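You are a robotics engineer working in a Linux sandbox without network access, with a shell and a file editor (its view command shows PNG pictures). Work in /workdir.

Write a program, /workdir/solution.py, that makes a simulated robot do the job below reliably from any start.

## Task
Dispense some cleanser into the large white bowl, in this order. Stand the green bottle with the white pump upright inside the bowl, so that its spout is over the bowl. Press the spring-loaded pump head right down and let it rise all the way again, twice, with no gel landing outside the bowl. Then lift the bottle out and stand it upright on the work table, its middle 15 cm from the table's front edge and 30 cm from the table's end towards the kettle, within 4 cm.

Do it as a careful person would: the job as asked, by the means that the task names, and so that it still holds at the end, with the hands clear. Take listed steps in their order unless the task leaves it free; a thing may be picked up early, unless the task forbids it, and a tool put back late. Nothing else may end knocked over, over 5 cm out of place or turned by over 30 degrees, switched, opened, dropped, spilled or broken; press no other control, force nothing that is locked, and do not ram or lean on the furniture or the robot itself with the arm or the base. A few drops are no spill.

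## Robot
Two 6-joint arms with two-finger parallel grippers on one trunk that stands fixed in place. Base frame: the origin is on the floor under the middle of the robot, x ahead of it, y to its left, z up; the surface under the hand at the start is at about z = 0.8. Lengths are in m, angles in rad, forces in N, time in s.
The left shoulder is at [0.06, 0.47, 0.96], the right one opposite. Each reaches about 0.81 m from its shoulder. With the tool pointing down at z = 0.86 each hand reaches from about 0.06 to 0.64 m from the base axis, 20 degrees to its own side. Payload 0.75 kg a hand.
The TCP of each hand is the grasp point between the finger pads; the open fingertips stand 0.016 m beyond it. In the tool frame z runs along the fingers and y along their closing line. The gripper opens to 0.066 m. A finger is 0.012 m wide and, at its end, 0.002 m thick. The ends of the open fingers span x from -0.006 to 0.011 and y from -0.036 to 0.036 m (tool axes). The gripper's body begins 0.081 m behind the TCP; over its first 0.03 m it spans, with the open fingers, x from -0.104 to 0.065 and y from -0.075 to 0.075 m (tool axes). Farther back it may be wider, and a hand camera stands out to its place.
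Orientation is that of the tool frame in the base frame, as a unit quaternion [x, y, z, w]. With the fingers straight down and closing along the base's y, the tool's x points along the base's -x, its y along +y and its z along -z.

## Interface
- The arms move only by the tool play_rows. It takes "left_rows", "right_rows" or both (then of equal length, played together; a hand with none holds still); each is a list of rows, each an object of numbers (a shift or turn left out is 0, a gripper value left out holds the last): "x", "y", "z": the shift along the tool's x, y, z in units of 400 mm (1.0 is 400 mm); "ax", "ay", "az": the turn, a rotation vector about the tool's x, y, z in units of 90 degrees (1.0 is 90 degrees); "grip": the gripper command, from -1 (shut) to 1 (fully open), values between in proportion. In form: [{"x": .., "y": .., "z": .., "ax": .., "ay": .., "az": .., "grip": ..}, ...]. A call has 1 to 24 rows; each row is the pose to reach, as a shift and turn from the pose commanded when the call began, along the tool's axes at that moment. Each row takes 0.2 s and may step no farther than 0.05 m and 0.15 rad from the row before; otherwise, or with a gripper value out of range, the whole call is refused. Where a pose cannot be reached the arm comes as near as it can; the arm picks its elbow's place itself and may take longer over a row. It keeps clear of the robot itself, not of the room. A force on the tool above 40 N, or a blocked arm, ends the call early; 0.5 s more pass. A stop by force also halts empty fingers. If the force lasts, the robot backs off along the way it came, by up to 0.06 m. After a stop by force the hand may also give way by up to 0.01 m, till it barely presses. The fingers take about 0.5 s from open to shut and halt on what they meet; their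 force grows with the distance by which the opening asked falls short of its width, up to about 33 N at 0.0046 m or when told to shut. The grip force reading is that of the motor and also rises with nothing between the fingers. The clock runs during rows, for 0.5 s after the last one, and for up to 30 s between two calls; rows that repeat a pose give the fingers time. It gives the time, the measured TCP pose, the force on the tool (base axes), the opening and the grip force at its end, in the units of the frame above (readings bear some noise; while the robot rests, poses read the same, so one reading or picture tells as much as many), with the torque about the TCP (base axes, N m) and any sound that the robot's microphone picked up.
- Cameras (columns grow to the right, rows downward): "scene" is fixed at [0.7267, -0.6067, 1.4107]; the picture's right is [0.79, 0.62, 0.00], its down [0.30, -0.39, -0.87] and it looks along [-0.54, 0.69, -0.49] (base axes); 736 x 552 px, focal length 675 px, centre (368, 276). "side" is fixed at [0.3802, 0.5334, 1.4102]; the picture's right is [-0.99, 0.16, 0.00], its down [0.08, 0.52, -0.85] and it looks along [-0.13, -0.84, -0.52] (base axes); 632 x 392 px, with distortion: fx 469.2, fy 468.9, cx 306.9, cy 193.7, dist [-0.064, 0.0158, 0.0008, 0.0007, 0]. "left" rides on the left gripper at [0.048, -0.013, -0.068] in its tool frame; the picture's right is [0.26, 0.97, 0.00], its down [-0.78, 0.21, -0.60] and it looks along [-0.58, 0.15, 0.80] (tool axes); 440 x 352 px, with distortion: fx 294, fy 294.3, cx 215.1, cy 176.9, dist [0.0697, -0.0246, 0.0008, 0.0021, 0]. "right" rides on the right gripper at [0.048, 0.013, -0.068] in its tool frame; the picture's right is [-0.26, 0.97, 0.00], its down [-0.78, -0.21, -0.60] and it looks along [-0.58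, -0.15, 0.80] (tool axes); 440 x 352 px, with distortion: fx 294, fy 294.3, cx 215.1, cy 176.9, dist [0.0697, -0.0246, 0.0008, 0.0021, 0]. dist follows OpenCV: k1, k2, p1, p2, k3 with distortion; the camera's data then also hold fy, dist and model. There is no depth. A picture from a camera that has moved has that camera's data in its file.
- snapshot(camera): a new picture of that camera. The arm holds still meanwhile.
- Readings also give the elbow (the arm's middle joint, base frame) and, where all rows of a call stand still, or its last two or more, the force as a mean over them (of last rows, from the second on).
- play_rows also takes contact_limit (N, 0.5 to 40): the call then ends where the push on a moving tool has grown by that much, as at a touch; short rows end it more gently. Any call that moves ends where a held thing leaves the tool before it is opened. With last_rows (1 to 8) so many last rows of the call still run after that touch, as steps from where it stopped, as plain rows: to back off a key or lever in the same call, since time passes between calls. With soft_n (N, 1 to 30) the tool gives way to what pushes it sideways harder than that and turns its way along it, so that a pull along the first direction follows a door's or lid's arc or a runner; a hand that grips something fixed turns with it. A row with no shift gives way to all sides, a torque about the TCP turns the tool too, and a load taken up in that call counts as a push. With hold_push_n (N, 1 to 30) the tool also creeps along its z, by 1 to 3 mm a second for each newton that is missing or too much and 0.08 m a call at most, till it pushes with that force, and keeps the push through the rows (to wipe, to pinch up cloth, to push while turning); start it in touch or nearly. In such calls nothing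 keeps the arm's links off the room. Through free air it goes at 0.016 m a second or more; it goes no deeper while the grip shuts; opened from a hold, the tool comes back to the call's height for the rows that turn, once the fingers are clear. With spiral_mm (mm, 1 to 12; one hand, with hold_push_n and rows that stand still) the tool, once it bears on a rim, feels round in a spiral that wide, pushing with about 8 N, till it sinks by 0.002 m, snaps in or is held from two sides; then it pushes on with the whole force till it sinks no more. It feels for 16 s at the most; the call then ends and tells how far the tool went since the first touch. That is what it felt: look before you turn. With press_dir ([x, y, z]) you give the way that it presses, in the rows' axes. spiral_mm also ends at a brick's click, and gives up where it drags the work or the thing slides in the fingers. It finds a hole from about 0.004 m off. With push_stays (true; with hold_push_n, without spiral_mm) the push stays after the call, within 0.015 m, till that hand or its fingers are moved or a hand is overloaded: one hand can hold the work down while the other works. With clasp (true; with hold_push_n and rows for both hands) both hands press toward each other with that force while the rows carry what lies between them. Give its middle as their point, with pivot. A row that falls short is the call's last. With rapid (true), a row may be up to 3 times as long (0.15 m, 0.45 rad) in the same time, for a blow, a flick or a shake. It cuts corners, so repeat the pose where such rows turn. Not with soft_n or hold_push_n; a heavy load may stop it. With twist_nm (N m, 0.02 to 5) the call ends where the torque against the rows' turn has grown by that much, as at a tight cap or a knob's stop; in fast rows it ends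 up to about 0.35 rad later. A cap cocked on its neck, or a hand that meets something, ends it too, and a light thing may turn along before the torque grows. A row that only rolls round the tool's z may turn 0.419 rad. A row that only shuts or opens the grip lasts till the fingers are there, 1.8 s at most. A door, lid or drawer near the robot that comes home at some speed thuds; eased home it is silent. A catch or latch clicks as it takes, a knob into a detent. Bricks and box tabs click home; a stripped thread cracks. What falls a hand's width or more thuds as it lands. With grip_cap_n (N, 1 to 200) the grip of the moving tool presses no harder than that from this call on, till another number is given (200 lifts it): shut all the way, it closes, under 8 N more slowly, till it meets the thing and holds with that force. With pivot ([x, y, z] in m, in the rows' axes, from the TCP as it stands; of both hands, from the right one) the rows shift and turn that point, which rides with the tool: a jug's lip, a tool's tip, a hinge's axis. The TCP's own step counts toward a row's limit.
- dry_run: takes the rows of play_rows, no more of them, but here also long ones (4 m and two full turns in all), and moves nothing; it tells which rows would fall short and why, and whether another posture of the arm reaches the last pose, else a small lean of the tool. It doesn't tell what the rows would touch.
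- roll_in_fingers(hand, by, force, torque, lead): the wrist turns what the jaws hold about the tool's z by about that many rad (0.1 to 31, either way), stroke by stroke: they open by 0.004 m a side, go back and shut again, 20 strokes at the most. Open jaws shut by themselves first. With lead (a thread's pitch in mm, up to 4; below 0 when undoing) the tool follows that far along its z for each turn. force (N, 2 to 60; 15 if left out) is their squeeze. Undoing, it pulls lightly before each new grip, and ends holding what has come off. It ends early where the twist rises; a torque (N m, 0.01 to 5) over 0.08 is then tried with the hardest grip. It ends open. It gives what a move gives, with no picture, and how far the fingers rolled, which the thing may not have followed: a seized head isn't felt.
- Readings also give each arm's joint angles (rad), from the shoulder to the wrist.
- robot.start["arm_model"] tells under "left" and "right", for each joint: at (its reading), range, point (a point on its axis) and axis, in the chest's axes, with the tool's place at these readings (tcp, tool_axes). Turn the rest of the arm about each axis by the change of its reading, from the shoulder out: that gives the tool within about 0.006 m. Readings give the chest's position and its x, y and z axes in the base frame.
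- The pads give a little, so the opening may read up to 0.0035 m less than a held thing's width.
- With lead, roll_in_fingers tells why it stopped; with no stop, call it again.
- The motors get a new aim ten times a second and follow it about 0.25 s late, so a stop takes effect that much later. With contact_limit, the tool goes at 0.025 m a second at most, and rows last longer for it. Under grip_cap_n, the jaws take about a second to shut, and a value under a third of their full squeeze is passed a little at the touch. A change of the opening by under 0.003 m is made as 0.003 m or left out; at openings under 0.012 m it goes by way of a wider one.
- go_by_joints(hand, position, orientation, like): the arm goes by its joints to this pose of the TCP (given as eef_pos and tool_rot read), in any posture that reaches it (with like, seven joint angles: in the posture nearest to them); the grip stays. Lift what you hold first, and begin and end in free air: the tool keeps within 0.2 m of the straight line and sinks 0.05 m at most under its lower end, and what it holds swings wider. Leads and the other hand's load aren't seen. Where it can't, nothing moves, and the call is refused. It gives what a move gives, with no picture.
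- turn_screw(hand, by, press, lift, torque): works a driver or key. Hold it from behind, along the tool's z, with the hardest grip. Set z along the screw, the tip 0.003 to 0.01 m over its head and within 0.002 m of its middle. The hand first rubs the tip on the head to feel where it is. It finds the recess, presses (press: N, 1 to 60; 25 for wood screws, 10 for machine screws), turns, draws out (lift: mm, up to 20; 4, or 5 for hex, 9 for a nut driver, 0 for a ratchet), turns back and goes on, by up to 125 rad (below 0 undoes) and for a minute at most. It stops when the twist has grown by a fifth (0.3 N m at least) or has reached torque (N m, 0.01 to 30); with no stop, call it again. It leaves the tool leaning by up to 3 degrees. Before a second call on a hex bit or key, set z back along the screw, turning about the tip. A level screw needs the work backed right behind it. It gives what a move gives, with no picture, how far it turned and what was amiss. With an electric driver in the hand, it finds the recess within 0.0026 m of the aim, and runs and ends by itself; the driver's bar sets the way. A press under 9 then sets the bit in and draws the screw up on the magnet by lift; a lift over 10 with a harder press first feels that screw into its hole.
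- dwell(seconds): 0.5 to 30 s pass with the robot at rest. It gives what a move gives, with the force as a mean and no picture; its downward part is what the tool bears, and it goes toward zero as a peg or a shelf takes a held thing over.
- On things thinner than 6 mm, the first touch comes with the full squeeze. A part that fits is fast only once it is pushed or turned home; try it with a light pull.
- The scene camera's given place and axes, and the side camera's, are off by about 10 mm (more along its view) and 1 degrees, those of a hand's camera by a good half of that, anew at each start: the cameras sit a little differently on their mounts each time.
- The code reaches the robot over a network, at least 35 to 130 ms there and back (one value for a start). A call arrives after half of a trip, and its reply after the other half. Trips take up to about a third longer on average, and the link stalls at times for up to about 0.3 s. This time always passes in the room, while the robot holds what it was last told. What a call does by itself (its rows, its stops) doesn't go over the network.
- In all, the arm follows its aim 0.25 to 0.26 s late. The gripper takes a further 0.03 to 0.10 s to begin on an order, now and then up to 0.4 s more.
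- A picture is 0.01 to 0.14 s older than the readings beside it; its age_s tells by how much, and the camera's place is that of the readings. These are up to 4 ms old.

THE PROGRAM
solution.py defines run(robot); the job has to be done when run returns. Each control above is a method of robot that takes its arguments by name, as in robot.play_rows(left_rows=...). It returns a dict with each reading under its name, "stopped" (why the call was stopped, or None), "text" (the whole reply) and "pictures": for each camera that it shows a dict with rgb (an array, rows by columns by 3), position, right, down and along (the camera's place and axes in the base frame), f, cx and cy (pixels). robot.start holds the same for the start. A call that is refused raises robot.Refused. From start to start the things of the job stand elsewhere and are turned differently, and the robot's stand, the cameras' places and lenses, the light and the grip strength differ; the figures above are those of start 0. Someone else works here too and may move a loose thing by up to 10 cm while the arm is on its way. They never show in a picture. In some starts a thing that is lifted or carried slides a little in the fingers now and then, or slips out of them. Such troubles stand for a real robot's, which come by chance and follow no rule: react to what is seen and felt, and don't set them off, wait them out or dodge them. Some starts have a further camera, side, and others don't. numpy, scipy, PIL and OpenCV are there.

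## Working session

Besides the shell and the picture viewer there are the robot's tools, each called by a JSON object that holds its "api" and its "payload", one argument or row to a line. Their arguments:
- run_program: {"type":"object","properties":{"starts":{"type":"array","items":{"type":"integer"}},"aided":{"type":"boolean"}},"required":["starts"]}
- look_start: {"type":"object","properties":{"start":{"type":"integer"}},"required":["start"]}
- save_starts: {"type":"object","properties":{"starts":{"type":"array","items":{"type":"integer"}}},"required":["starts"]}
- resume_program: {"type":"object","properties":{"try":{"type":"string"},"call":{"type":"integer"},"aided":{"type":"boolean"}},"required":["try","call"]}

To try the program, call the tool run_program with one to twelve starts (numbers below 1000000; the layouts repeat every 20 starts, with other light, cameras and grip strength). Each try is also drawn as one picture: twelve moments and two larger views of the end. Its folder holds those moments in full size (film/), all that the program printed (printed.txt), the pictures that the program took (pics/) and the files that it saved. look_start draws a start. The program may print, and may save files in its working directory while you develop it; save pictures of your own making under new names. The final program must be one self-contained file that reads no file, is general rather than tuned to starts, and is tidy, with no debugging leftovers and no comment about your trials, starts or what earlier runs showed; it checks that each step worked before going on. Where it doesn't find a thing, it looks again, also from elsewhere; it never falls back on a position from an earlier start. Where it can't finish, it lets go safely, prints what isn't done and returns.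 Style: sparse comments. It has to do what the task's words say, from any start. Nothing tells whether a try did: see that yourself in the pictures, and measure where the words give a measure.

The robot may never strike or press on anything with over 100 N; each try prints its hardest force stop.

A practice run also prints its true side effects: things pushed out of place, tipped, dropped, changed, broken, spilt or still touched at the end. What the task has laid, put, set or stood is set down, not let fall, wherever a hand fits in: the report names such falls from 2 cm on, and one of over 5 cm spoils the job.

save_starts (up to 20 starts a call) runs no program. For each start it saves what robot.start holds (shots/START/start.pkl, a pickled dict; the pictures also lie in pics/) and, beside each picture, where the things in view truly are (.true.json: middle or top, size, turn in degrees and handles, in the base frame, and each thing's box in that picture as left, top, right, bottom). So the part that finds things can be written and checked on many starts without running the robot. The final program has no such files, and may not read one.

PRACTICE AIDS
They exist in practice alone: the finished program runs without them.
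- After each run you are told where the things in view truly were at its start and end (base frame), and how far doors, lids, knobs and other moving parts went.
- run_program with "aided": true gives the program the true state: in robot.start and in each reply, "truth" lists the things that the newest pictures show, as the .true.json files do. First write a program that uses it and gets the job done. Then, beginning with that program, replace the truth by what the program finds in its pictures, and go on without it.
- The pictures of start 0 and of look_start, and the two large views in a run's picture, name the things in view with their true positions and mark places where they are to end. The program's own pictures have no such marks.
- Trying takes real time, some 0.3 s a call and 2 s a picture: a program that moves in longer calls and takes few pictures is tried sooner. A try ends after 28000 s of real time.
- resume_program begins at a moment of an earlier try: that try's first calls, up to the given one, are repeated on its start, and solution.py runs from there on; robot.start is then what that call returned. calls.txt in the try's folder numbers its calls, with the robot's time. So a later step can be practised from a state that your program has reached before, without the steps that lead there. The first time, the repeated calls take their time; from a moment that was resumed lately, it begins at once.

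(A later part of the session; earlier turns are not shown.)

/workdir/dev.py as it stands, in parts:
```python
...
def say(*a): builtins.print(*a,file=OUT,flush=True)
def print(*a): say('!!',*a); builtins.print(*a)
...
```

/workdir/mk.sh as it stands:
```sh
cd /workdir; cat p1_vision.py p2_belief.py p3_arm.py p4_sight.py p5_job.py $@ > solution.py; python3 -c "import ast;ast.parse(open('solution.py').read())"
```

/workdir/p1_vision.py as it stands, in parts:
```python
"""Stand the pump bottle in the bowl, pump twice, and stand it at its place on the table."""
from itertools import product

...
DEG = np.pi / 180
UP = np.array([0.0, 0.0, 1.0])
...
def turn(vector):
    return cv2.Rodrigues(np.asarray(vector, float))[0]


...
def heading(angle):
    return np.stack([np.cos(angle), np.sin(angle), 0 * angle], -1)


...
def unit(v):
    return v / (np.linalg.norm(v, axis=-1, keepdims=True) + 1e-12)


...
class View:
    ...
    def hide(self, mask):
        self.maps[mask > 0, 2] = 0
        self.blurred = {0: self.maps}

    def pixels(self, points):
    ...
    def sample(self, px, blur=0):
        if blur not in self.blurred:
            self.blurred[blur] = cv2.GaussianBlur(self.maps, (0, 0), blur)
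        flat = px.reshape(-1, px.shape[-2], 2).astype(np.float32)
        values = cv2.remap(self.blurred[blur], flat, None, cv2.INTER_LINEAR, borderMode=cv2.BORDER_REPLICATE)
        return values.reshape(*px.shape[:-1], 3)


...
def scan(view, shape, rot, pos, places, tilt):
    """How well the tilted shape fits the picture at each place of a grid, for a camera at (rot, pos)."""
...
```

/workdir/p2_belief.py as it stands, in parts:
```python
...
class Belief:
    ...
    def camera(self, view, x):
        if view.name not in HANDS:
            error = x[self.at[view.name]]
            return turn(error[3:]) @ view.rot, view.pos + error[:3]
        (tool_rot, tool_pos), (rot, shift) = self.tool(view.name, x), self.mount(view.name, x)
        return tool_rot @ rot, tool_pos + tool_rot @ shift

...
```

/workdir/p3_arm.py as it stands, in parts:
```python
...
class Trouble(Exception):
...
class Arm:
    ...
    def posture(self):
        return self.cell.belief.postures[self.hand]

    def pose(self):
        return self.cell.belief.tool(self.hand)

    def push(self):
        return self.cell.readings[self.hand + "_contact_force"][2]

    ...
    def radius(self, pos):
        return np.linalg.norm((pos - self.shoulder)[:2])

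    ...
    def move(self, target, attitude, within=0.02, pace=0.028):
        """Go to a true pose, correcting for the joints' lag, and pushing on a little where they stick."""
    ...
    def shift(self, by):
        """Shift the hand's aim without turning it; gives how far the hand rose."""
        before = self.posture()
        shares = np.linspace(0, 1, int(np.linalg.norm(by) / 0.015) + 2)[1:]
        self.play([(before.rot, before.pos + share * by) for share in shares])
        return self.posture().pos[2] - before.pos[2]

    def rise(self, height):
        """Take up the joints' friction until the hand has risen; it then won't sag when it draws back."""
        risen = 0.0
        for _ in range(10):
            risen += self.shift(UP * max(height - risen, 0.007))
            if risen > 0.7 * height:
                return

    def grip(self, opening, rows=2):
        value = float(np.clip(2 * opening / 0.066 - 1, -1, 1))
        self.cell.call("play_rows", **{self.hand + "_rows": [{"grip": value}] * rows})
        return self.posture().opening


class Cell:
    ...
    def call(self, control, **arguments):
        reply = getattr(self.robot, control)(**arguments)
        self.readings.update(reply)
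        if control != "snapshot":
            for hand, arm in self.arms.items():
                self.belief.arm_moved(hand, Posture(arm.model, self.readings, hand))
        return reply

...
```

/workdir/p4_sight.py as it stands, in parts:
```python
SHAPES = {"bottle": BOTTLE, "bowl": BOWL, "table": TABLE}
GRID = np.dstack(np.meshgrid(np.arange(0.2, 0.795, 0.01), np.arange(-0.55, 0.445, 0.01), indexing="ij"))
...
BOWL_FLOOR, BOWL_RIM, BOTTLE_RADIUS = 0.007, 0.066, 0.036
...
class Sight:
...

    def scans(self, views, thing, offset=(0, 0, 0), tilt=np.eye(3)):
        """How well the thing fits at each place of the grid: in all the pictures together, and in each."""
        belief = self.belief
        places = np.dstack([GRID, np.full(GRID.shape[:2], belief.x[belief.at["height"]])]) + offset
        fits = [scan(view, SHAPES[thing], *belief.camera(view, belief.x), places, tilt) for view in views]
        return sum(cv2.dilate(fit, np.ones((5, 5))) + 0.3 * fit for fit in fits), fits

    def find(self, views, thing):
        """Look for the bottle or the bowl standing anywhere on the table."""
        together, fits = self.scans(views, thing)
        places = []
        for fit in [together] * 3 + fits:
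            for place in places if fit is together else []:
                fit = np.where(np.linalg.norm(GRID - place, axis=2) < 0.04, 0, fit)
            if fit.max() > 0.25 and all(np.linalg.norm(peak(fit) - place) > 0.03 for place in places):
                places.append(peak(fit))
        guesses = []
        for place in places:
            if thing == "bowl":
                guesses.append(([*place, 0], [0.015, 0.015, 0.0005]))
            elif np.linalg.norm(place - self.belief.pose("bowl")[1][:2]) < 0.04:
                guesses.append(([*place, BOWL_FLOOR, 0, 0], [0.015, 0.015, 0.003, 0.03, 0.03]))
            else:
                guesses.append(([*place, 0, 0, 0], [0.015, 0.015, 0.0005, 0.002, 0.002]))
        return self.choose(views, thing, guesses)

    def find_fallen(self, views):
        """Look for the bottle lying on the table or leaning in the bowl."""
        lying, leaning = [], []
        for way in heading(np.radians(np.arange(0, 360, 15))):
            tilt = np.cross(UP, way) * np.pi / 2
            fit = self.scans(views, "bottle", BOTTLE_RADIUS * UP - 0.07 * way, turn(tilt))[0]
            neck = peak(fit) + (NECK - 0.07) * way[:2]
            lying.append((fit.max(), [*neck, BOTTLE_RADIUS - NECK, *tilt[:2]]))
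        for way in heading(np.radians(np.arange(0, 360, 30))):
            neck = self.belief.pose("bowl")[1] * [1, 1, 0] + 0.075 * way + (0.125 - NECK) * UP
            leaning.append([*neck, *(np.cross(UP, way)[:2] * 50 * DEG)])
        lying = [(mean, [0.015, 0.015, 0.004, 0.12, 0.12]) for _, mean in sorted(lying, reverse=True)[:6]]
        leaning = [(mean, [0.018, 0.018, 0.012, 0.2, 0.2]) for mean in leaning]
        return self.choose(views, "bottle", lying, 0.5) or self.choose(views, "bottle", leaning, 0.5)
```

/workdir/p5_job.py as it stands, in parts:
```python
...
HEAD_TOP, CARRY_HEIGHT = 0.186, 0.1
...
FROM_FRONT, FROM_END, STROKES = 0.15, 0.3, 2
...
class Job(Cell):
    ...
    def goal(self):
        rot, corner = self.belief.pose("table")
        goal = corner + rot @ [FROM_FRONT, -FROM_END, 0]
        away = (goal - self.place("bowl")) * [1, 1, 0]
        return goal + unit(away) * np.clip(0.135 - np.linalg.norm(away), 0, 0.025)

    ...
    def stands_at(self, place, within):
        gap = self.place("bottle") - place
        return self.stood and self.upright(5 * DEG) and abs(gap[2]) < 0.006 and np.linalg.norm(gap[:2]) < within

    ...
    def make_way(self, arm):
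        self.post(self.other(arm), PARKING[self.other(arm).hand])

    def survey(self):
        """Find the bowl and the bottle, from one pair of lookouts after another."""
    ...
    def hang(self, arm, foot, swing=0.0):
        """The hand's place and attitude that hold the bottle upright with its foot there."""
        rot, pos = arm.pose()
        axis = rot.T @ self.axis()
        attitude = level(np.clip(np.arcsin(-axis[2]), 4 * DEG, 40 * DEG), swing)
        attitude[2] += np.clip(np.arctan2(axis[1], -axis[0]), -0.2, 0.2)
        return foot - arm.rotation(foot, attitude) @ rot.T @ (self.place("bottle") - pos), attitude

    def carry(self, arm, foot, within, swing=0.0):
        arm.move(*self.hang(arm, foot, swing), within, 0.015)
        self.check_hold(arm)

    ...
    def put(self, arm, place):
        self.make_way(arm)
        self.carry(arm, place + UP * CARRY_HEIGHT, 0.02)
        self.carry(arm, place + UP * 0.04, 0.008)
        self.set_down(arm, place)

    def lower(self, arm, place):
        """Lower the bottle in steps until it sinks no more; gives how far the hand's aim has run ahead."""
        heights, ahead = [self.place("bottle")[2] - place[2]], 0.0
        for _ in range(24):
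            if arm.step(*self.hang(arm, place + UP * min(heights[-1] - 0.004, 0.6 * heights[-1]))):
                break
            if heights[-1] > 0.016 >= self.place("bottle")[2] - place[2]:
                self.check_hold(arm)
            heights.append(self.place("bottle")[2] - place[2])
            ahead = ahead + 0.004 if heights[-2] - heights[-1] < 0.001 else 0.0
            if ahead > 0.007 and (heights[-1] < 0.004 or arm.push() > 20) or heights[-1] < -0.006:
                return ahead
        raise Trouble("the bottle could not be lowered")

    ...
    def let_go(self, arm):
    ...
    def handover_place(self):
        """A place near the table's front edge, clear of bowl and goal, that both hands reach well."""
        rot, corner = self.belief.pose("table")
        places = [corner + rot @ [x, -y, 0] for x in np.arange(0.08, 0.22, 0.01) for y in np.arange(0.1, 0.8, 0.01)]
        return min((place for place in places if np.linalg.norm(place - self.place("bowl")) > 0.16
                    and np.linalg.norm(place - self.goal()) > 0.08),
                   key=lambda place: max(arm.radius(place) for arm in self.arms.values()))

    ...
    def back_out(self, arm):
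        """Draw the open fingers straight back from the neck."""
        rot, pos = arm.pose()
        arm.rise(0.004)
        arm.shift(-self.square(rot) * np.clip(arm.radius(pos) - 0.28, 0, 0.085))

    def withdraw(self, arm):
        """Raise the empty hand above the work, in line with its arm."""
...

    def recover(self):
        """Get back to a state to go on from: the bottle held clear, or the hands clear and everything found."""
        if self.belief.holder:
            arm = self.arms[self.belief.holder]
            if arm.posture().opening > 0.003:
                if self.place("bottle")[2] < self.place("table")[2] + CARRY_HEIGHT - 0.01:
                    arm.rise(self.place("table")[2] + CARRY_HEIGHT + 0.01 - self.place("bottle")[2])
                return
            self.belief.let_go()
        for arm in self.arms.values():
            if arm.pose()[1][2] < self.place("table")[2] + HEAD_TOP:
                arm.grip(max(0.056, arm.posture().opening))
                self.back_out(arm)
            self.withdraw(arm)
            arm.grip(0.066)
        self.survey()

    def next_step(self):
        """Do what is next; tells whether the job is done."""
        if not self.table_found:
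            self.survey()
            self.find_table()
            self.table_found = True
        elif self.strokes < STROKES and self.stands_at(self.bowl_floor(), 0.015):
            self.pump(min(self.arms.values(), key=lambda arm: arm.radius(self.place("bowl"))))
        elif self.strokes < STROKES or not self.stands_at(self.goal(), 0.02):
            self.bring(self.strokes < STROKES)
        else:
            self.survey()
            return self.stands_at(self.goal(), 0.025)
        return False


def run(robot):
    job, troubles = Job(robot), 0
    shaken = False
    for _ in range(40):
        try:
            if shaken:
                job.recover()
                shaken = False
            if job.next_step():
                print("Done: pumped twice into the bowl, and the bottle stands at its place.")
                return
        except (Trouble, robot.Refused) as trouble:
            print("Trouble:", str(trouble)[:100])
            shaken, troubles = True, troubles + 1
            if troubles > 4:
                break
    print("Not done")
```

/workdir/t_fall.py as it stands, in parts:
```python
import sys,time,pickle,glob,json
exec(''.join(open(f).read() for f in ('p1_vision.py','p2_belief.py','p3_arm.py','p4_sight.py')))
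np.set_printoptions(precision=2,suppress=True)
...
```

View /workdir/v/g.jpg

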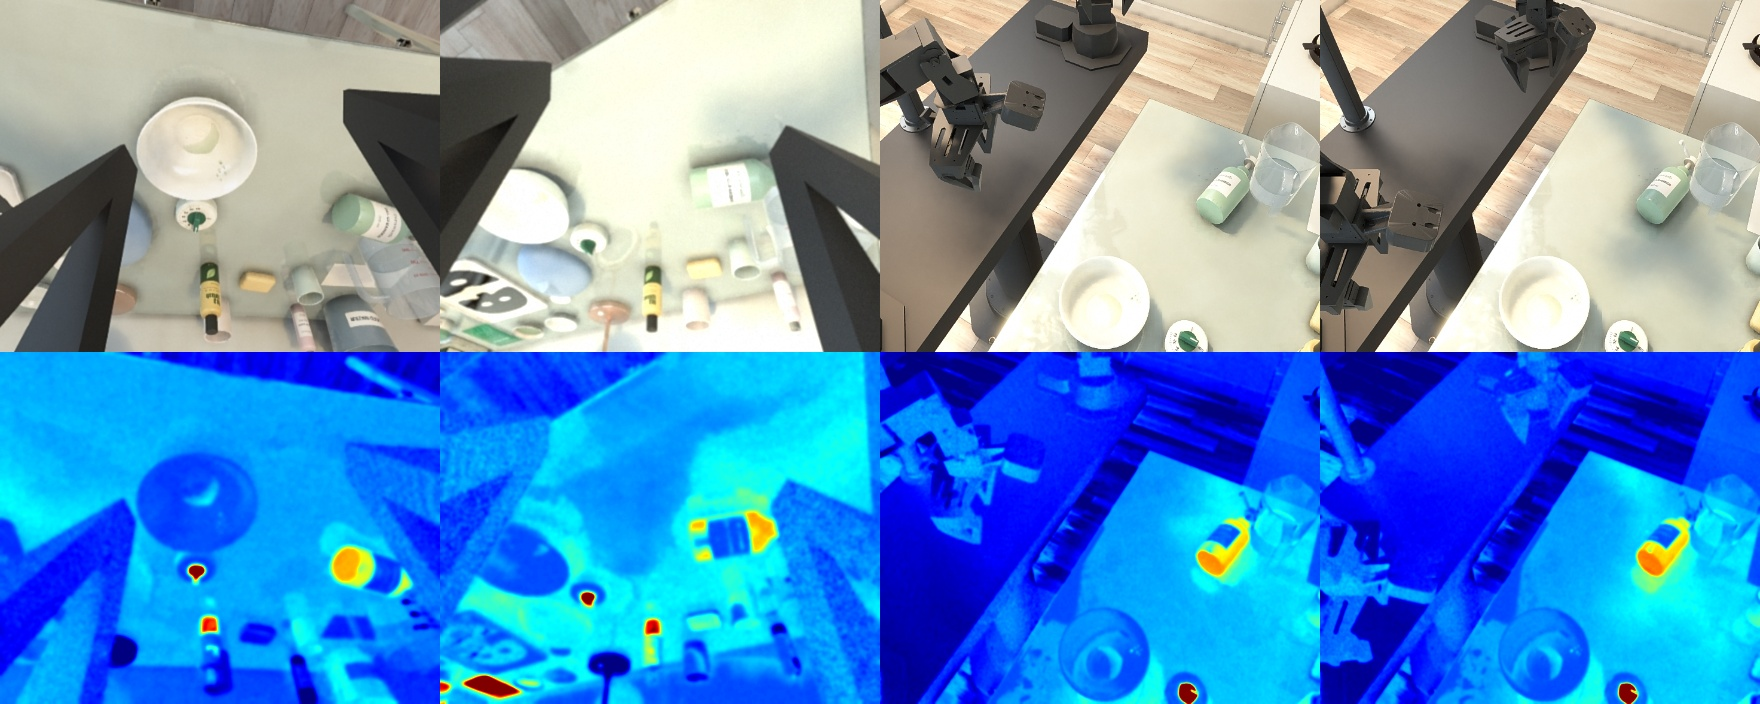

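```bash
cd /workdir && python3 - <<'E'
s=open('p4_sight.py').read()
a=s.index('    def scans(self'); b=s.index('    def find(self, views')
s=s[:a]+'''    def places(self):
        return np.dstack([GRID, np.full(GRID.shape[:2], self.belief.x[self.belief.at["height"]])])

    def scans(self, views, thing, offset=(0, 0, 0), tilt=np.eye(3)):
        """How well the thing fits at each place of the grid: in all the pictures together, and in each."""
        belief, places = self.belief, self.places() + offset
        fits = [scan(view, SHAPES[thing], *belief.camera(view, belief.x), places, tilt) for view in views]
        return sum(cv2.dilate(fit, np.ones((5, 5))) + 0.3 * fit for fit in fits), fits

    def greenness(self, view):
        """How much of a bottle-sized patch round each place of the grid is greener than the table."""
        rot, pos = self.belief.camera(view, self.belief.x)
        _, green, shown = np.moveaxis(view.sample(view.pixels((self.places() + BOTTLE_RADIUS * UP - pos) @ rot), 2), 2, 0)
        shown = shown > 0.9
        table = np.percentile(green[shown], 70) if shown.any() else 0
        return cv2.blur(np.clip((green - table) / 0.03 - 0.7, 0, 1) * shown, (9, 9))

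'''+s[b:]
s=s.replace('''        lying, leaning = [], []
''','''        lying, leaning, green = [], [], sum(self.greenness(view) for view in views)
''').replace('''0.07 * way, turn(tilt))[0]
''','''0.07 * way, turn(tilt))[0] + 2 * green
''')
open('p4_sight.py','w').write(s)
E
for n in 3 9 15; do python3 t_fall.py runs/018_start32 $n; done
```

```text
True

 [ 0.59  0.19 -0.1  -1.36  0.79] right 0.41/1.00=0.00 scene 0.82/1.00=0.52 left 0.68/0.61=0.23 side 0.80/0.12=0.00 
 [ 0.54  0.07 -0.1   1.52 -0.41] scene 0.51/1.00=0.21 right 0.44/0.85=0.00 left 0.33/1.00=0.00 side 0.15/0.44=0.00 
 [ 0.5   0.13 -0.1  -0.   -1.57] right 0.34/0.93=0.00 scene 0.16/1.00=0.00 left 0.35/1.00=0.00 side 0.19/0.40=0.00 
 [ 0.5   0.11 -0.1   0.41 -1.52] right 0.38/1.00=0.00 scene 0.14/1.00=0.00 left 0.17/1.00=0.00 side 0.21/0.38=0.00 
 [ 0.61  0.18 -0.1  -1.11  1.11] right 0.37/1.00=0.00 scene 0.27/1.00=0.00 left 0.19/1.00=0.00 side 0.55/0.13=0.00 
 [ 0.51  0.08 -0.1   1.11 -1.11] right 0.48/1.00=0.00 scene 0.33/1.00=0.00 left 0.30/0.68=0.00 side 0.20/0.41=0.00 
 True [0.56 0.1  0.84] [ 0.25  0.97 -0.  ] 36.77934432029724
True

 [ 0.52 -0.12 -0.1  -0.41 -1.52] left 0.29/1.00=0.00 side 0.31/1.00=0.00 right 0.18/1.00=0.00 scene 0.16/1.00=0.00 
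 [ 0.54 -0.15 -0.1  -0.79 -1.36] side 0.27/1.00=0.00 left 0.24/1.00=0.00 right 0.15/1.00=0.00 scene 0.27/0.49=0.00 
 [ 0.53 -0.13 -0.1  -1.11 -1.11] side 0.29/1.00=0.00 left 0.28/1.00=0.00 right 0.17/1.00=0.00 scene 0.18/0.63=0.00 
 [ 0.53  0.06 -0.1   1.52 -0.41] scene 0.50/1.00=0.00 left 0.26/1.00=0.00 side 0.17/0.57=0.00 right 0.00/0.00=0.00 
 [ 0.51  0.08 -0.1   1.11 -1.11] scene 0.26/1.00=0.00 left 0.42/1.00=0.00 side 0.14/0.41=0.00 right 0.10/0.89=0.00 
 [ 0.5   0.1  -0.1   0.79 -1.36] scene 0.19/1.00=0.00 left 0.40/1.00=0.00 side 0.28/0.34=0.00 right 0.00/0.12=0.00 
 [ 0.52 -0.18 -0.01  0.    0.87] right 0.20/1.00=0.00 scene 0.16/1.00=0.00 left 0.23/0.80=0.00 side 0.20/1.00=0.00 
 [ 0.51 -0.15 -0.01 -0.44  0.76] side 0.42/1.00=0.00 left 0.25/0.77=0.00 scene 0.12/1.00=0.00 right 0.17/1.00=0.00 
 [ 0.48 -0.12 -0.01 -0.76  0.44] side 0.40/1.00=0.00 left 0.27/0.81=0.00 scene 0.17/0.82=0.00 right 0.24/1.00=0.00 
 [ 0.44 -0.11 -0.01 -0.87  0.  ] side 0.40/1.00=0.00 left 0.36/0.75=0.00 scene 0.20/1.00=0.00 right 0.12/0.94=0.00 
 [ 0.4  -0.12 -0.01 -0.76 -0.44] side 0.38/1.00=0.00 scene 0.13/1.00=0.00 right 0.14/0.95=0.00 left 0.24/0.70=0.00 
 [ 0.38 -0.15 -0.01 -0.44 -0.76] side 0.30/1.00=0.00 scene 0.13/1.00=0.00 right 0.38/0.93=0.00 left 0.30/0.66=0.00 
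 [ 0.37 -0.18 -0.01 -0.   -0.87] side 0.28/1.00=0.00 scene 0.13/1.00=0.00 right 0.38/0.95=0.00 left 0.27/0.59=0.00 
 [ 0.38 -0.22 -0.01  0.44 -0.76] scene 0.15/1.00=0.00 side 0.25/1.00=0.00 right 0.35/0.95=0.00 left 0.31/0.25=0.00 
 [ 0.4  -0.25 -0.01  0.76 -0.44] scene 0.16/1.00=0.00 side 0.26/1.00=0.00 right 0.51/0.95=0.20 left 0.00/0.00=0.00 
 [ 0.44 -0.26 -0.01  0.87 -0.  ] scene 0.26/1.00=0.00 right 0.26/0.97=0.00 side 0.33/1.00=0.00 left 0.22/0.41=0.00 
 [ 0.48 -0.25 -0.01  0.76  0.44] right 0.20/0.94=0.00 scene 0.13/1.00=0.00 side 0.33/1.00=0.00 left 0.22/0.46=0.00 
 [ 0.51 -0.22 -0.01  0.44  0.76] right 0.25/1.00=0.00 scene 0.23/1.00=0.00 side 0.34/1.00=0.00 left 0.14/1.00=0.00 
 False [0.48 0.   0.8 ] [0. 0. 1.] 61.07559895515442
True

 [ 0.59  0.23 -0.1  -1.52  0.41] scene 0.83/1.00=0.53 left 0.82/1.00=0.52 right 0.75/0.53=0.24 side 0.80/0.12=0.00 
 [ 0.54  0.07 -0.1   1.52 -0.41] scene 0.49/1.00=0.00 right 0.42/0.89=0.00 left 0.36/1.00=0.00 side 0.22/0.38=0.00 
 [ 0.59  0.18 -0.1  -1.36  0.79] scene 0.80/1.00=0.50 right 0.76/0.54=0.25 left 0.83/1.00=0.53 side 0.80/0.12=0.00 
 [ 0.61  0.18 -0.1  -1.11  1.11] scene 0.27/1.00=0.00 right 0.30/1.00=0.00 left 0.63/1.00=0.33 side 0.46/0.17=0.00 
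 [ 0.56  0.07 -0.1   1.57 -0.  ] scene 0.53/1.00=0.23 left 0.37/1.00=0.00 right 0.42/0.87=0.00 side 0.18/0.44=0.00 
 [ 0.51  0.09 -0.1   1.11 -1.11] scene 0.29/1.00=0.00 right 0.60/1.00=0.00 left 0.23/1.00=0.00 side 0.17/0.44=0.00 
 True [0.55 0.1  0.84] [ 0.23  0.97 -0.02] 20.110727787017822
```

```bash
cd /workdir && python3 - <<'E'
s=open('p4_sight.py').read()
a=s.index('    def places(self'); b=s.index('    def find(self, views')
s=s[:a]+'''    def scans(self, views, thing, offset=(0, 0, 0), tilt=np.eye(3)):
        """How well the thing fits at each place of the grid: in all the pictures together, and in each."""
        belief = self.belief
        places = np.dstack([GRID, np.full(GRID.shape[:2], belief.x[belief.at["height"]])]) + offset
        fits = [scan(view, SHAPES[thing], *belief.camera(view, belief.x), places, tilt) for view in views]
        return sum(cv2.dilate(fit, np.ones((5, 5))) + 0.3 * fit for fit in fits), fits

    def greens(self, view):
        """A copy of the view that shows only what is greener than the table."""
        rot, pos = self.belief.camera(view, self.belief.x)
        top = np.dstack([GRID, np.full(GRID.shape[:2], self.belief.pose("table")[1][2])])
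        table = view.sample(view.pixels((top[10:45] - pos) @ rot), 2)
        usual = np.percentile(table[table[..., 2] > 0.9][:, 1], 70) if table[..., 2].max() > 0.9 else 0
        copy = deepcopy(view)
        copy.maps[..., 0], copy.maps[..., 1] = 0, np.clip(view.maps[..., 1] - usual, 0.02, 0.06)
        copy.hide(view.maps[..., 2] == 0)
        return copy

'''+s[b:]
s=s.replace('''        lying, leaning, green = [], [], sum(self.greenness(view) for view in views)
''','''        lying, leaning, greens = [], [], [self.greens(view) for view in views]
''').replace('''self.scans(views, "bottle", BOTTLE_RADIUS * UP - 0.07 * way, turn(tilt))[0] + 2 * green
''','''self.scans(greens, "bottle", BOTTLE_RADIUS * UP - 0.07 * way, turn(tilt))[0]
''')
open('p4_sight.py','w').write(s)
s=open('p1_vision.py').read()
s=s.replace("from itertools","from copy import deepcopy\nfrom itertools")
open('p1_vision.py','w').write(s)
E
for n in 3 9 15; do python3 t_fall.py runs/018_start32 $n | cut -c1-130 | head -9; done
```

```text
True

 [ 0.59  0.25 -0.1  -1.52  0.41] scene 0.82/1.00=0.52 right 0.69/0.63=0.24 left 0.68/0.62=0.24 side 0.80/0.12=0.00 
 [ 0.54  0.09 -0.1   1.52 -0.41] scene 0.46/1.00=0.00 right 0.37/0.86=0.00 left 0.34/1.00=0.00 side 0.21/0.39=0.00 
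 [ 0.56  0.25 -0.1  -1.57  0.  ] scene 0.81/1.00=0.51 right 0.71/0.60=0.25 left 0.71/0.60=0.25 side 0.80/0.12=0.00 
 [ 0.61  0.23 -0.1  -1.36  0.79] right 0.54/0.89=0.22 scene 0.64/1.00=0.00 left 0.69/0.63=0.25 side 0.70/0.14=0.00 
 [ 0.64  0.21 -0.1  -1.11  1.11] scene 0.25/1.00=0.00 right 0.46/1.00=0.00 left 0.14/0.94=0.00 side 0.55/0.15=0.00 
 [ 0.56  0.08 -0.1   1.57 -0.  ] scene 0.51/1.00=0.21 right 0.48/0.83=0.00 left 0.34/1.00=0.00 side 0.22/0.36=0.00 
 True [0.55 0.11 0.84] [ 0.2   0.98 -0.  ] 22.03188467025757
True

 [ 0.58  0.24 -0.1  -1.52  0.41] scene 0.82/1.00=0.52 left 0.78/0.37=0.18 side 0.75/0.12=0.00 right 0.00/0.00=0.00 
 [ 0.63 -0.15 -0.1   0.41 -1.52] right 0.31/1.00=0.00 left 0.26/1.00=0.00 side 0.26/1.00=0.00 scene 0.23/0.63=0.00 
 [ 0.56  0.24 -0.1  -1.57  0.  ] scene 0.80/1.00=0.50 left 0.80/0.37=0.19 side 0.75/0.12=0.00 right 0.00/0.00=0.00 
 [ 0.54  0.08 -0.1   1.52 -0.41] scene 0.55/1.00=0.25 left 0.25/0.66=0.00 side 0.18/0.44=0.00 right 0.00/0.00=0.00 
 [ 0.64 -0.14 -0.1   0.79 -1.36] left 0.24/1.00=0.00 right 0.26/1.00=0.00 side 0.27/0.73=0.00 scene 0.26/0.74=0.00 
 [ 0.63 -0.17 -0.1  -0.41 -1.52] side 0.21/1.00=0.00 left 0.27/1.00=0.00 right 0.25/1.00=0.00 scene 0.48/0.33=0.00 
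 True [0.55 0.1  0.84] [ 0.24  0.97 -0.01] 21.871646881103516
True

 [ 0.59  0.24 -0.1  -1.52  0.41] scene 0.83/1.00=0.53 left 0.82/1.00=0.52 right 0.75/0.53=0.24 side 0.80/0.12=0.00 
 [ 0.54  0.08 -0.1   1.52 -0.41] scene 0.54/1.00=0.24 right 0.42/0.88=0.00 left 0.35/1.00=0.00 side 0.16/0.44=0.00 
 [ 0.56  0.24 -0.1  -1.57  0.  ] scene 0.83/1.00=0.53 left 0.82/1.00=0.52 right 0.75/0.53=0.24 side 0.80/0.12=0.00 
 [ 0.61  0.22 -0.1  -1.36  0.79] scene 0.77/1.00=0.47 left 0.82/1.00=0.52 right 0.76/0.57=0.26 side 0.75/0.12=0.00 
 [ 0.56  0.08 -0.1   1.57 -0.  ] scene 0.49/1.00=0.00 left 0.40/1.00=0.00 right 0.40/0.86=0.00 side 0.18/0.41=0.00 
 [ 0.52  0.11 -0.1   0.79 -1.36] right 0.63/1.00=0.33 scene 0.21/1.00=0.00 left 0.30/1.00=0.00 side 0.24/0.22=0.00 
 True [0.55 0.1  0.84] [ 0.21  0.98 -0.01] 25.00805640220642
```

```bash
cd /workdir && for d in runs/01[2-8]_*; do echo -n "$d: "; grep -E 'inhand|== (pick|let_go)' $d/dev.txt | grep -v MISS | sed -E 's/.*inhand \[ *([-0-9.]+).*/\1/; s/== pick.*/|P/; s/== let_go/L/' | tr '\n' ' '; echo; done
```

```text
runs/012_start0: |P 3.3 3.6 3.6 3.5 3.6 3.6 3.6 3.7 3.6 3.6 3.7 3.6 L |P 2.5 2.7 2.9 3. 3.1 2.9 L 
runs/012_start10: |P 5.6 5.7 5.8 5.9 5.9 6. 5.9 5.8 5.8 5.9 5.9 5.8 L |P 4.3 4.7 4.6 4.5 4.4 5.2 L 
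runs/012_start7: |P 2. 1.9 1.9 1.9 2. 1.9 L |P 3.8 4. 4. 4.1 4.1 4. 4. 4.1 4.1 4.1 4. 4. L |P 4. 3.9 3.8 3.8 3.8 3.7 L |P 2.1 2. 1.9 1.8 1.7 1.6 1.5 L 
runs/013_start21: |P 3.1 3.1 3.6 3.4 3.5 3.5 
runs/013_start23: |P 2. 2.2 2.3 2.2 2.2 2.3 2.3 2.2 2.2 2.2 2.3 2.3 L |P 3.3 3.3 3.4 3.3 3.3 3.2 L 
runs/013_start25: |P 3.9 |P 3.5 
runs/013_start26: |P 2.3 2.7 
runs/013_start28: |P 4.3 4.4 4.4 4.3 4.3 4.3 4.2 4.1 4. 3.9 4.1 3.7 L 
runs/013_start29: |P 2.5 2.3 2.3 4.6 4.6 4.7 4.7 5.2 5. 5.1 5.1 5.3 5.4 L |P 4.4 4.5 9.1 10.1 10.3 10.4 L 
runs/013_start31: |P 2.8 3.1 3.1 2.9 3. 3. 3. 3.1 3.3 3.3 3.2 
runs/013_start32: |P 4.4 5. 5. 4.7 4.6 4.6 4.6 4.5 4.6 4.7 4.6 4.5 L 
runs/013_start34: |P 3.4 3.7 3.7 3.7 3.7 3.7 3.4 L |P 
runs/013_start35: |P 3.8 3.6 3.5 
runs/013_start36: |P 3.8 4.2 4.2 4.1 4.1 3.9 L |P |P 4.9 5.1 5. 4.9 4.9 4.9 4.9 4.9 5. 5. 5. 4.9 4.9 5. 5.2 5.1 5.1 5. 5.2 5.2 5.2 5.1 4.7 L |P 3.9 4.2 4.2 4.8 5.2 5.5 5.6 L 
runs/013_start37: |P 3.5 3.6 3.7 3.6 3.7 3.7 
runs/014_start21: |P 3.7 4.2 4.3 4. 4. 4.1 4.1 4.1 4.1 4.1 4.2 4.3 L |P 6. 5.9 6. 6.2 6.2 6.2 6.2 6.1 L |P 2.6 3.1 2.9 2.7 2.7 2.6 L 
runs/014_start25: |P 3.7 4. 3.9 4. 4.1 4. L |P 2.1 3.3 3.9 4.1 4.1 4.1 4.1 4.2 4.2 4.2 4.3 4.3 4.3 L |P |P 
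runs/014_start26: |P 1.8 2.1 2.4 2.5 3.6 3.5 L |P |P |P |P |P 
runs/014_start34: |P 2.5 3. 2.9 2.8 2.8 2.8 2.6 L |P 5.4 5.8 5.8 5.6 5.7 5.6 5.6 5.7 5.8 5.7 5.8 5.7 L |P 5.5 5.6 5.8 5.8 5.9 5.7 L |P 3.8 4.2 4.2 4.2 4.2 3.9 L 
runs/014_start35: |P 3.4 3.8 3.7 3.6 3.6 3.7 3.5 3.5 3.6 3.6 3.6 3.6 3.6 L |P 3.7 3.9 3.9 6.2 6.4 6.5 6.5 L 
runs/015_start25: |P 2.5 2.5 2.4 2.4 2.4 2.5 L |P |P 4.8 4.8 4.9 4.8 4.8 4.8 4.8 4.8 4.8 4.8 4.9 4.8 4.8 L |P 4. 4.4 4.6 4.6 4.6 4.6 4.4 L |P 3. 6.4 6.6 6.8 6.8 6.8 L 
runs/015_start26: |P 3. 3.4 6.1 6.1 6.1 6. L |P 5.2 7.1 11.7 11.8 11.7 11.7 12.6 12.6 12.6 12.7 12.9 12.9 L |P 4.8 5.3 5.6 5.8 5.8 9.3 L |P 4.3 4.7 4.4 4. 4. 3.7 L 
runs/015_start28: |P |P 2.1 2.7 2.5 2.6 2.7 2.7 2.7 2.7 2.7 2.7 2.7 2.7 L |P 7.4 7.6 7.7 7.8 7.9 7.9 7.7 L 
runs/015_start31: |P 2.7 3.1 3.1 3. 3. 3. 3. 3. 3.1 3.1 3. 3. L |P 3.6 |P 3.7 4.5 4.8 5. 5. 4.9 L 
runs/015_start32: |P 3.2 3.5 3.6 3.5 3.4 3.5 3.6 3.6 3.6 3.7 3.7 3.7 L |P 3.7 5.1 5.9 
runs/015_start37: |P 3.7 3.7 3.7 3.7 3.8 3.8 3.8 3.9 3.9 4. 3.9 3.9 L |P 3.8 4.1 4.3 4.4 4.4 4.4 L 
runs/016_start37: 
runs/017_start32: |P |P |P 3.2 
runs/018_start32: |P 2.2 2.9 3.4 3.4 3.2 3.1 3.1 2.8 2.9 2.7 2.9 2.9 2.8 L grep: runs/016_start37/dev.txt: No such file or directory
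```

```bash
cd /workdir && python3 - <<'E'
s=open('p5_job.py').read()
s=s.replace('''        heights, ahead = [self.place("bottle")[2] - place[2]], 0.0
''','''        heights, ahead = [self.place("bottle")[2] - place[2]], 0.0
        lowest = -0.006 if arm.posture().opening > 0.02 else 0.002  # held by its stem, it would pump if pushed
''').replace("or heights[-1] < -0.006:","or heights[-1] < lowest:")
a=s.index('    def recover(self)'); b=s.index('    def next_step')
s=s[:a]+'''    def holding(self):
        """The arm that still holds the bottle, if any."""
        if self.belief.holder and self.arms[self.belief.holder].posture().opening < 0.003:
            self.belief.let_go()
        return self.arms.get(self.belief.holder)

    def clear_hands(self):
        for arm in self.arms.values():
            if arm.pose()[1][2] < self.place("table")[2] + HEAD_TOP:
                arm.grip(max(0.056, arm.posture().opening))
                self.back_out(arm)
            self.withdraw(arm)
            arm.grip(0.066)

    def recover(self):
        """Get back to a state to go on from: the bottle held clear, or the hands clear and everything found."""
        arm, missing = self.holding(), self.place("table")[2] + CARRY_HEIGHT - self.place("bottle")[2]
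        if not arm:
            self.clear_hands()
            self.survey()
        elif missing > 0.01:
            arm.rise(missing + 0.01)

    def give_up(self):
        """Stand a held bottle on the table, or else lower it by feel, and take the hands away."""
        with suppress(Trouble, self.robot.Refused):
            if self.holding():
                self.put(self.holding(), self.handover_place())
        with suppress(Trouble, self.robot.Refused):
            if self.holding():
                self.holding().sink()
                self.holding().grip(0.056)
                self.belief.let_go()
            self.clear_hands()

    def left_to_do(self):
        steps = [f"{STROKES - self.strokes} of {STROKES} pump strokes into the bowl"] * (self.strokes < STROKES)
        if steps or not self.stands_at(self.goal(), 0.035):
            return steps + ["standing the bottle at its place on the table"]
        return ["the last check of the bottle's place"]

'''+s[b:]
a=s.index('def run(robot)')
s=s[:a]+'''def run(robot):
    job, shaken, troubles = Job(robot), False, 0
    for _ in range(60):
        try:
            if shaken:
                job.recover()
                shaken = False
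            if job.next_step():
                print("Done: pumped twice into the bowl, and the bottle stands at its place.")
                return
        except (Trouble, robot.Refused) as trouble:
            print("Trouble:", trouble)
            shaken, troubles = True, troubles + 1
            if troubles > 12:
                break
    job.give_up()
    print("Not done:", "; ".join(job.left_to_do()))
'''
open('p5_job.py','w').write(s)
s=open('p3_arm.py').read()
s=s.replace('''    def grip(self''','''    def sink(self):
        """Lower the hand by feel until something bears it."""
        rises = []
        while len(rises) < 50 and (len(rises) < 3 or sum(rises[-3:]) < -0.003 and self.push() < 20):
            rises.append(self.shift(-0.005 * UP))

    def grip(self''')
open('p3_arm.py','w').write(s)
s=open('p1_vision.py').read()
s=s.replace("from copy","from contextlib import suppress\nfrom copy")
open('p1_vision.py','w').write(s)
E
cat > top.py <<'E'

SALT=1; BOWLMODE=(42,45)
DONE=[0]
def sabotage(self,arm):
    DONE[0]=1; seed=int(abs(self.robot.start['right_eef_pos'][0])*1e4)+SALT; rnd=np.random.default_rng(seed)
    self.make_way(arm); self.strokes=2
    if rnd.random()<0.35 and arm.radius(self.place('bowl'))<0.72:
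        place=self.place('bowl')+heading(rnd.uniform(0,6.28))*rnd.uniform(0.02,0.06); say('SAB bowl',place-self.place('bowl'))
        self.carry(arm,place+UP*0.095,0.006)
    else:
        for _ in range(999):
            place=np.array([rnd.uniform(0.38,0.52),rnd.uniform(-0.25,0.25),0.8])
            if np.linalg.norm(place-self.place('bowl'))>0.17 and 0.45<arm.radius(place)<0.68: break
        self.carry(arm,place+UP*0.1,0.02)
        pos,att=self.hang(arm,place+UP*0.035); a=rnd.uniform(0,6.28)
        d=np.array([np.cos(a),0,np.sin(a)])*28*DEG; say('SAB table',place,np.degrees(d))
        arm.move(pos,att+d)
    arm.grip(0.066); self.belief.let_go(); self.belief.x[self.belief.at['bottle']][3:]=0
    rot,pos=arm.pose(); arm.shift(-0.06*unit(rot[:,2]*[1,1,0])+0.03*UP); self.call('dwell',seconds=4)
    raise Trouble('tipped over for practice')
_pib,_put=Job.put_in_bowl,Job.put
Job.put_in_bowl=lambda s,a:_pib(s,a) if DONE[0] else sabotage(s,a)
Job.put=lambda s,a,p:_put(s,a,p) if DONE[0] else sabotage(s,a)
E
sh mk.sh dev.py top.py
```

```text
(no output)
```

{"api": "run_program", "payload": {
  "starts": [0,2,4,7,10,13],
  "aided": true
}}

```text
start 0: the program ran to its end; ended at 157 s after 99 calls; force stops 0; side effects: none; picture: runs/019_start0/film.png
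truly, at the start (base frame, m): cleanser bottle middle [0.46, 0.009, 0.871], turned 15.0 degrees; splash bowl middle [0.388, -0.221, 0.833], turned -65.0 degrees; cleanser pump middle [0.468, 0.011, 0.975], slid to -0.0 (shut 0.0, open 0.013); work table top [0.608, -0.269, 0.8], turned 180.0 degrees; timer dial middle [0.555, -0.165, 0.837], turned to 0.0 degrees (shut 0.0, open 180.0); wind-up timer middle [0.555, -0.165, 0.814], turned -90.0 degrees
truly, at the end (base frame, m): cleanser bottle middle [0.378, 0.087, 0.871], turned 5.0 degrees; splash bowl middle [0.388, -0.221, 0.833], turned -65.0 degrees; cleanser pump middle [0.387, 0.088, 0.975], slid to -0.0 (shut 0.0, open 0.013); work table top [0.608, -0.269, 0.8], turned 180.0 degrees
truly, parts that move: cleanser pump slides from 0 (shut) to 13 (open) mm: -0 at the start, -0 to -0 on the way, -0 at the end; timer dial turns from 0 (shut) to 180 (open) degrees: 0 at the start, 0 to 0 on the way, 0 at the end; work table brush drawer slides from 0 (shut) to 328 (open) mm: 0 at the start, 0 to 0 on the way, 0 at the end
Trouble: tipped over for practice
Done: pumped twice into the bowl, and the bottle stands at its place.

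start 2: the program ran to its end; ended at 162 s after 107 calls; force stops 0; side effects: none; picture: runs/019_start2/film.png
truly, at the start (base frame, m): cleanser bottle middle [0.432, 0.011, 0.871], turned -17.0 degrees; splash bowl middle [0.351, -0.15, 0.833], turned 89.0 degrees; cleanser pump middle [0.44, 0.008, 0.975], slid to -0.0 (shut 0.0, open 0.013); work table top [0.608, -0.269, 0.8], turned 180.0 degrees; timer dial middle [0.555, -0.165, 0.837], turned to 0.0 degrees (shut 0.0, open 180.0); wind-up timer middle [0.555, -0.165, 0.814], turned -90.0 degrees
truly, at the end (base frame, m): cleanser bottle middle [0.379, 0.089, 0.871], turned 11.0 degrees; splash bowl middle [0.351, -0.15, 0.833], turned 89.0 degrees; cleanser pump middle [0.388, 0.091, 0.975], slid to -0.0 (shut 0.0, open 0.013); work table top [0.608, -0.269, 0.8], turned 180.0 degrees; timer dial middle [0.555, -0.165, 0.837], turned to 0.0 degrees (shut 0.0, open 180.0)
truly, parts that move: cleanser pump slides from 0 (shut) to 13 (open) mm: -0 at the start, -0 to -0 on the way, -0 at the end; timer dial turns from 0 (shut) to 180 (open) degrees: 0 at the start, 0 to 0 on the way, 0 at the end; work table mask drawer slides from 0 (shut) to 328 (open) mm: -0 at the start, -0 to -0 on the way, -0 at the end; work table brush drawer slides from 0 (shut) to 328 (open) mm: 0 at the start, 0 to 0 on the way, 0 at the end; mist pump slides from 0 (shut) to 6 (open) mm: -0 at the start, -0 to -0 on the way, -0 at the end
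Trouble: tipped over for practice
Done: pumped twice into the bowl, and the bottle stands at its place.

start 4: the program ran to its end; ended at 216 s after 134 calls; force stops 0; side effects: none; picture: runs/019_start4/film.png
truly, at the start (base frame, m): cleanser bottle middle [0.495, -0.02, 0.871], turned -35.0 degrees; splash bowl middle [0.393, -0.221, 0.833], turned 108.0 degrees; cleanser pump middle [0.502, -0.025, 0.975], slid to -0.0 (shut 0.0, open 0.013); work table top [0.658, -0.269, 0.8], turned 180.0 degrees; timer dial middle [0.605, -0.165, 0.837], turned to 0.0 degrees (shut 0.0, open 180.0); wind-up timer middle [0.605, -0.165, 0.814], turned -90.0 degrees
truly, at the end (base frame, m): cleanser bottle middle [0.428, 0.097, 0.871], turned -101.0 degrees; splash bowl middle [0.393, -0.221, 0.833], turned 108.0 degrees; cleanser pump middle [0.426, 0.089, 0.975], slid to -0.0 (shut 0.0, open 0.013); work table top [0.658, -0.269, 0.8], turned 180.0 degrees
truly, parts that move: cleanser pump slides from 0 (shut) to 13 (open) mm: -0 at the start, -0 to -0 on the way, -0 at the end; timer dial turns from 0 (shut) to 180 (open) degrees: 0 at the start, 0 to 0 on the way, 0 at the end; work table brush drawer slides from 0 (shut) to 328 (open) mm: 0 at the start, 0 to 0 on the way, 0 at the end; work table mask drawer slides from 0 (shut) to 328 (open) mm: -0 at the start, -0 to -0 on the way, -0 at the end
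Trouble: tipped over for practice
Done: pumped twice into the bowl, and the bottle stands at its place.

start 7: the program ran to its end; ended at 538 s after 288 calls; force stops 0; side effects: none; picture: runs/019_start7/film.png
truly, at the start (base frame, m): cleanser bottle middle [0.573, 0.088, 0.871], turned 61.0 degrees; splash bowl middle [0.465, -0.191, 0.833], turned 157.0 degrees; cleanser pump middle [0.577, 0.095, 0.975], slid to -0.0 (shut 0.0, open 0.013); work table top [0.708, -0.169, 0.8], turned 180.0 degrees
truly, at the end (base frame, m): cleanser bottle middle [0.476, 0.186, 0.871], turned 154.0 degrees; splash bowl middle [0.471, -0.225, 0.833], turned 166.0 degrees; cleanser pump middle [0.468, 0.19, 0.975], slid to -0.0 (shut 0.0, open 0.013); work table top [0.708, -0.169, 0.8], turned 180.0 degrees
truly, parts that move: cleanser pump slides from 0 (shut) to 13 (open) mm: -0 at the start, -0 to -0 on the way, -0 at the end; work table brush drawer slides from 0 (shut) to 328 (open) mm: 0 at the start, 0 to 0 on the way, 0 at the end; timer dial turns from 0 (shut) to 180 (open) degrees: 0 at the start, 0 to 0 on the way, 0 at the end; work table mask drawer slides from 0 (shut) to 328 (open) mm: -0 at the start, -0 to -0 on the way, -0 at the end
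Trouble: the bottle is not where it was
Trouble: tipped over for practice
Trouble: the bottle is not where it was
Trouble: the bottle is not where it was
Trouble: the bottle is not where it was
Trouble: the left hand fell 0.053 m short
Trouble: the left hand fell 0.037 m short
Done: pumped twice into the bowl, and the bottle stands at its place.

start 10: the program ran to its end; ended at 619 s after 267 calls; force stops 0; side effects: cleanser tipped; cleanser was dropped, not set down; cleanser bottle was let fall 7 cm into its place; picture: runs/019_start10/film.png
truly, at the start (base frame, m): cleanser bottle middle [0.528, 0.055, 0.871], turned -96.0 degrees; splash bowl middle [0.368, -0.069, 0.833], turned 19.0 degrees; cleanser pump middle [0.527, 0.046, 0.975], slid to -0.0 (shut 0.0, open 0.013); work table top [0.658, -0.219, 0.8], turned -180.0 degrees
truly, at the end (base frame, m): cleanser bottle middle [0.386, -0.049, 0.862], turned -74.0 degrees; splash bowl middle [0.371, -0.061, 0.833], turned 15.0 degrees; cleanser pump middle [0.456, 0.017, 0.903], slid to -0.0 (shut 0.0, open 0.013); work table top [0.658, -0.219, 0.8], turned -180.0 degrees; timer dial middle [0.605, -0.115, 0.837], turned to 0.0 degrees (shut 0.0, open 180.0); wind-up timer middle [0.605, -0.115, 0.814], turned -90.0 degrees; mask practice form middle [0.675, -0.275, 0.838], turned -180.0 degrees; lower mask half middle [0.613, -0.55, 0.805], its own corners [[0.572, -0.496, 0.804], [0.572, -0.604, 0.804], [0.653, -0.657, 0.804], [0.653, -0.443, 0.804]], 100% lying open
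truly, parts that move: cleanser pump slides from 0 (shut) to 13 (open) mm: -0 at the start, -0 to -0 on the way, -0 at the end; work table brush drawer slides from 0 (shut) to 328 (open) mm: 0 at the start, 0 to 0 on the way, 0 at the end; timer dial turns from 0 (shut) to 180 (open) degrees: 0 at the start, 0 to 0 on the way, 0 at the end; work table mask drawer slides from 0 (shut) to 328 (open) mm: -0 at the start, -0 to -0 on the way, -0 at the end
Trouble: tipped over for practice
Trouble: the bottle is not where it was
Trouble: the bottle is not where it was
Trouble: the bottle is not where it was
Trouble: the bottle is not where it was
Trouble: the right hand fell 0.041 m short
Trouble: the bottle is not where it was
Trouble: the bottle is not where it was
Trouble: the left hand fell 0.043 m short
Trouble: the bottle is not where it was
Trouble: the bottle is not where it was
Trouble: the right hand fell 0.095 m short
Trouble: the right hand fell 0.113 m short
Not done: standing the bottle at its place on the table

start 13: the program ran to its end; ended at 160 s after 103 calls; force stops 0; side effects: none; picture: runs/019_start13/film.png
truly, at the start (base frame, m): cleanser bottle middle [0.498, 0.044, 0.871], turned 84.0 degrees; splash bowl middle [0.384, -0.155, 0.833], turned 56.0 degrees; cleanser pump middle [0.499, 0.052, 0.975], slid to -0.0 (shut 0.0, open 0.013); work table top [0.658, -0.219, 0.8], turned 180.0 degrees
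truly, at the end (base frame, m): cleanser bottle middle [0.431, 0.137, 0.871], turned 59.0 degrees; splash bowl middle [0.384, -0.155, 0.833], turned 56.0 degrees; cleanser pump middle [0.436, 0.145, 0.975], slid to -0.0 (shut 0.0, open 0.013); work table top [0.658, -0.219, 0.8], turned 180.0 degrees
truly, parts that move: cleanser pump slides from 0 (shut) to 13 (open) mm: -0 at the start, -0 to -0 on the way, -0 at the end; timer dial turns from 0 (shut) to 180 (open) degrees: 0 at the start, 0 to 0 on the way, 0 at the end; work table mask drawer slides from 0 (shut) to 328 (open) mm: -0 at the start, -0 to -0 on the way, -0 at the end; work table brush drawer slides from 0 (shut) to 328 (open) mm: 0 at the start, 0 to 0 on the way, 0 at the end
Trouble: tipped over for practice
Done: pumped twice into the bowl, and the bottle stands at its place.
```

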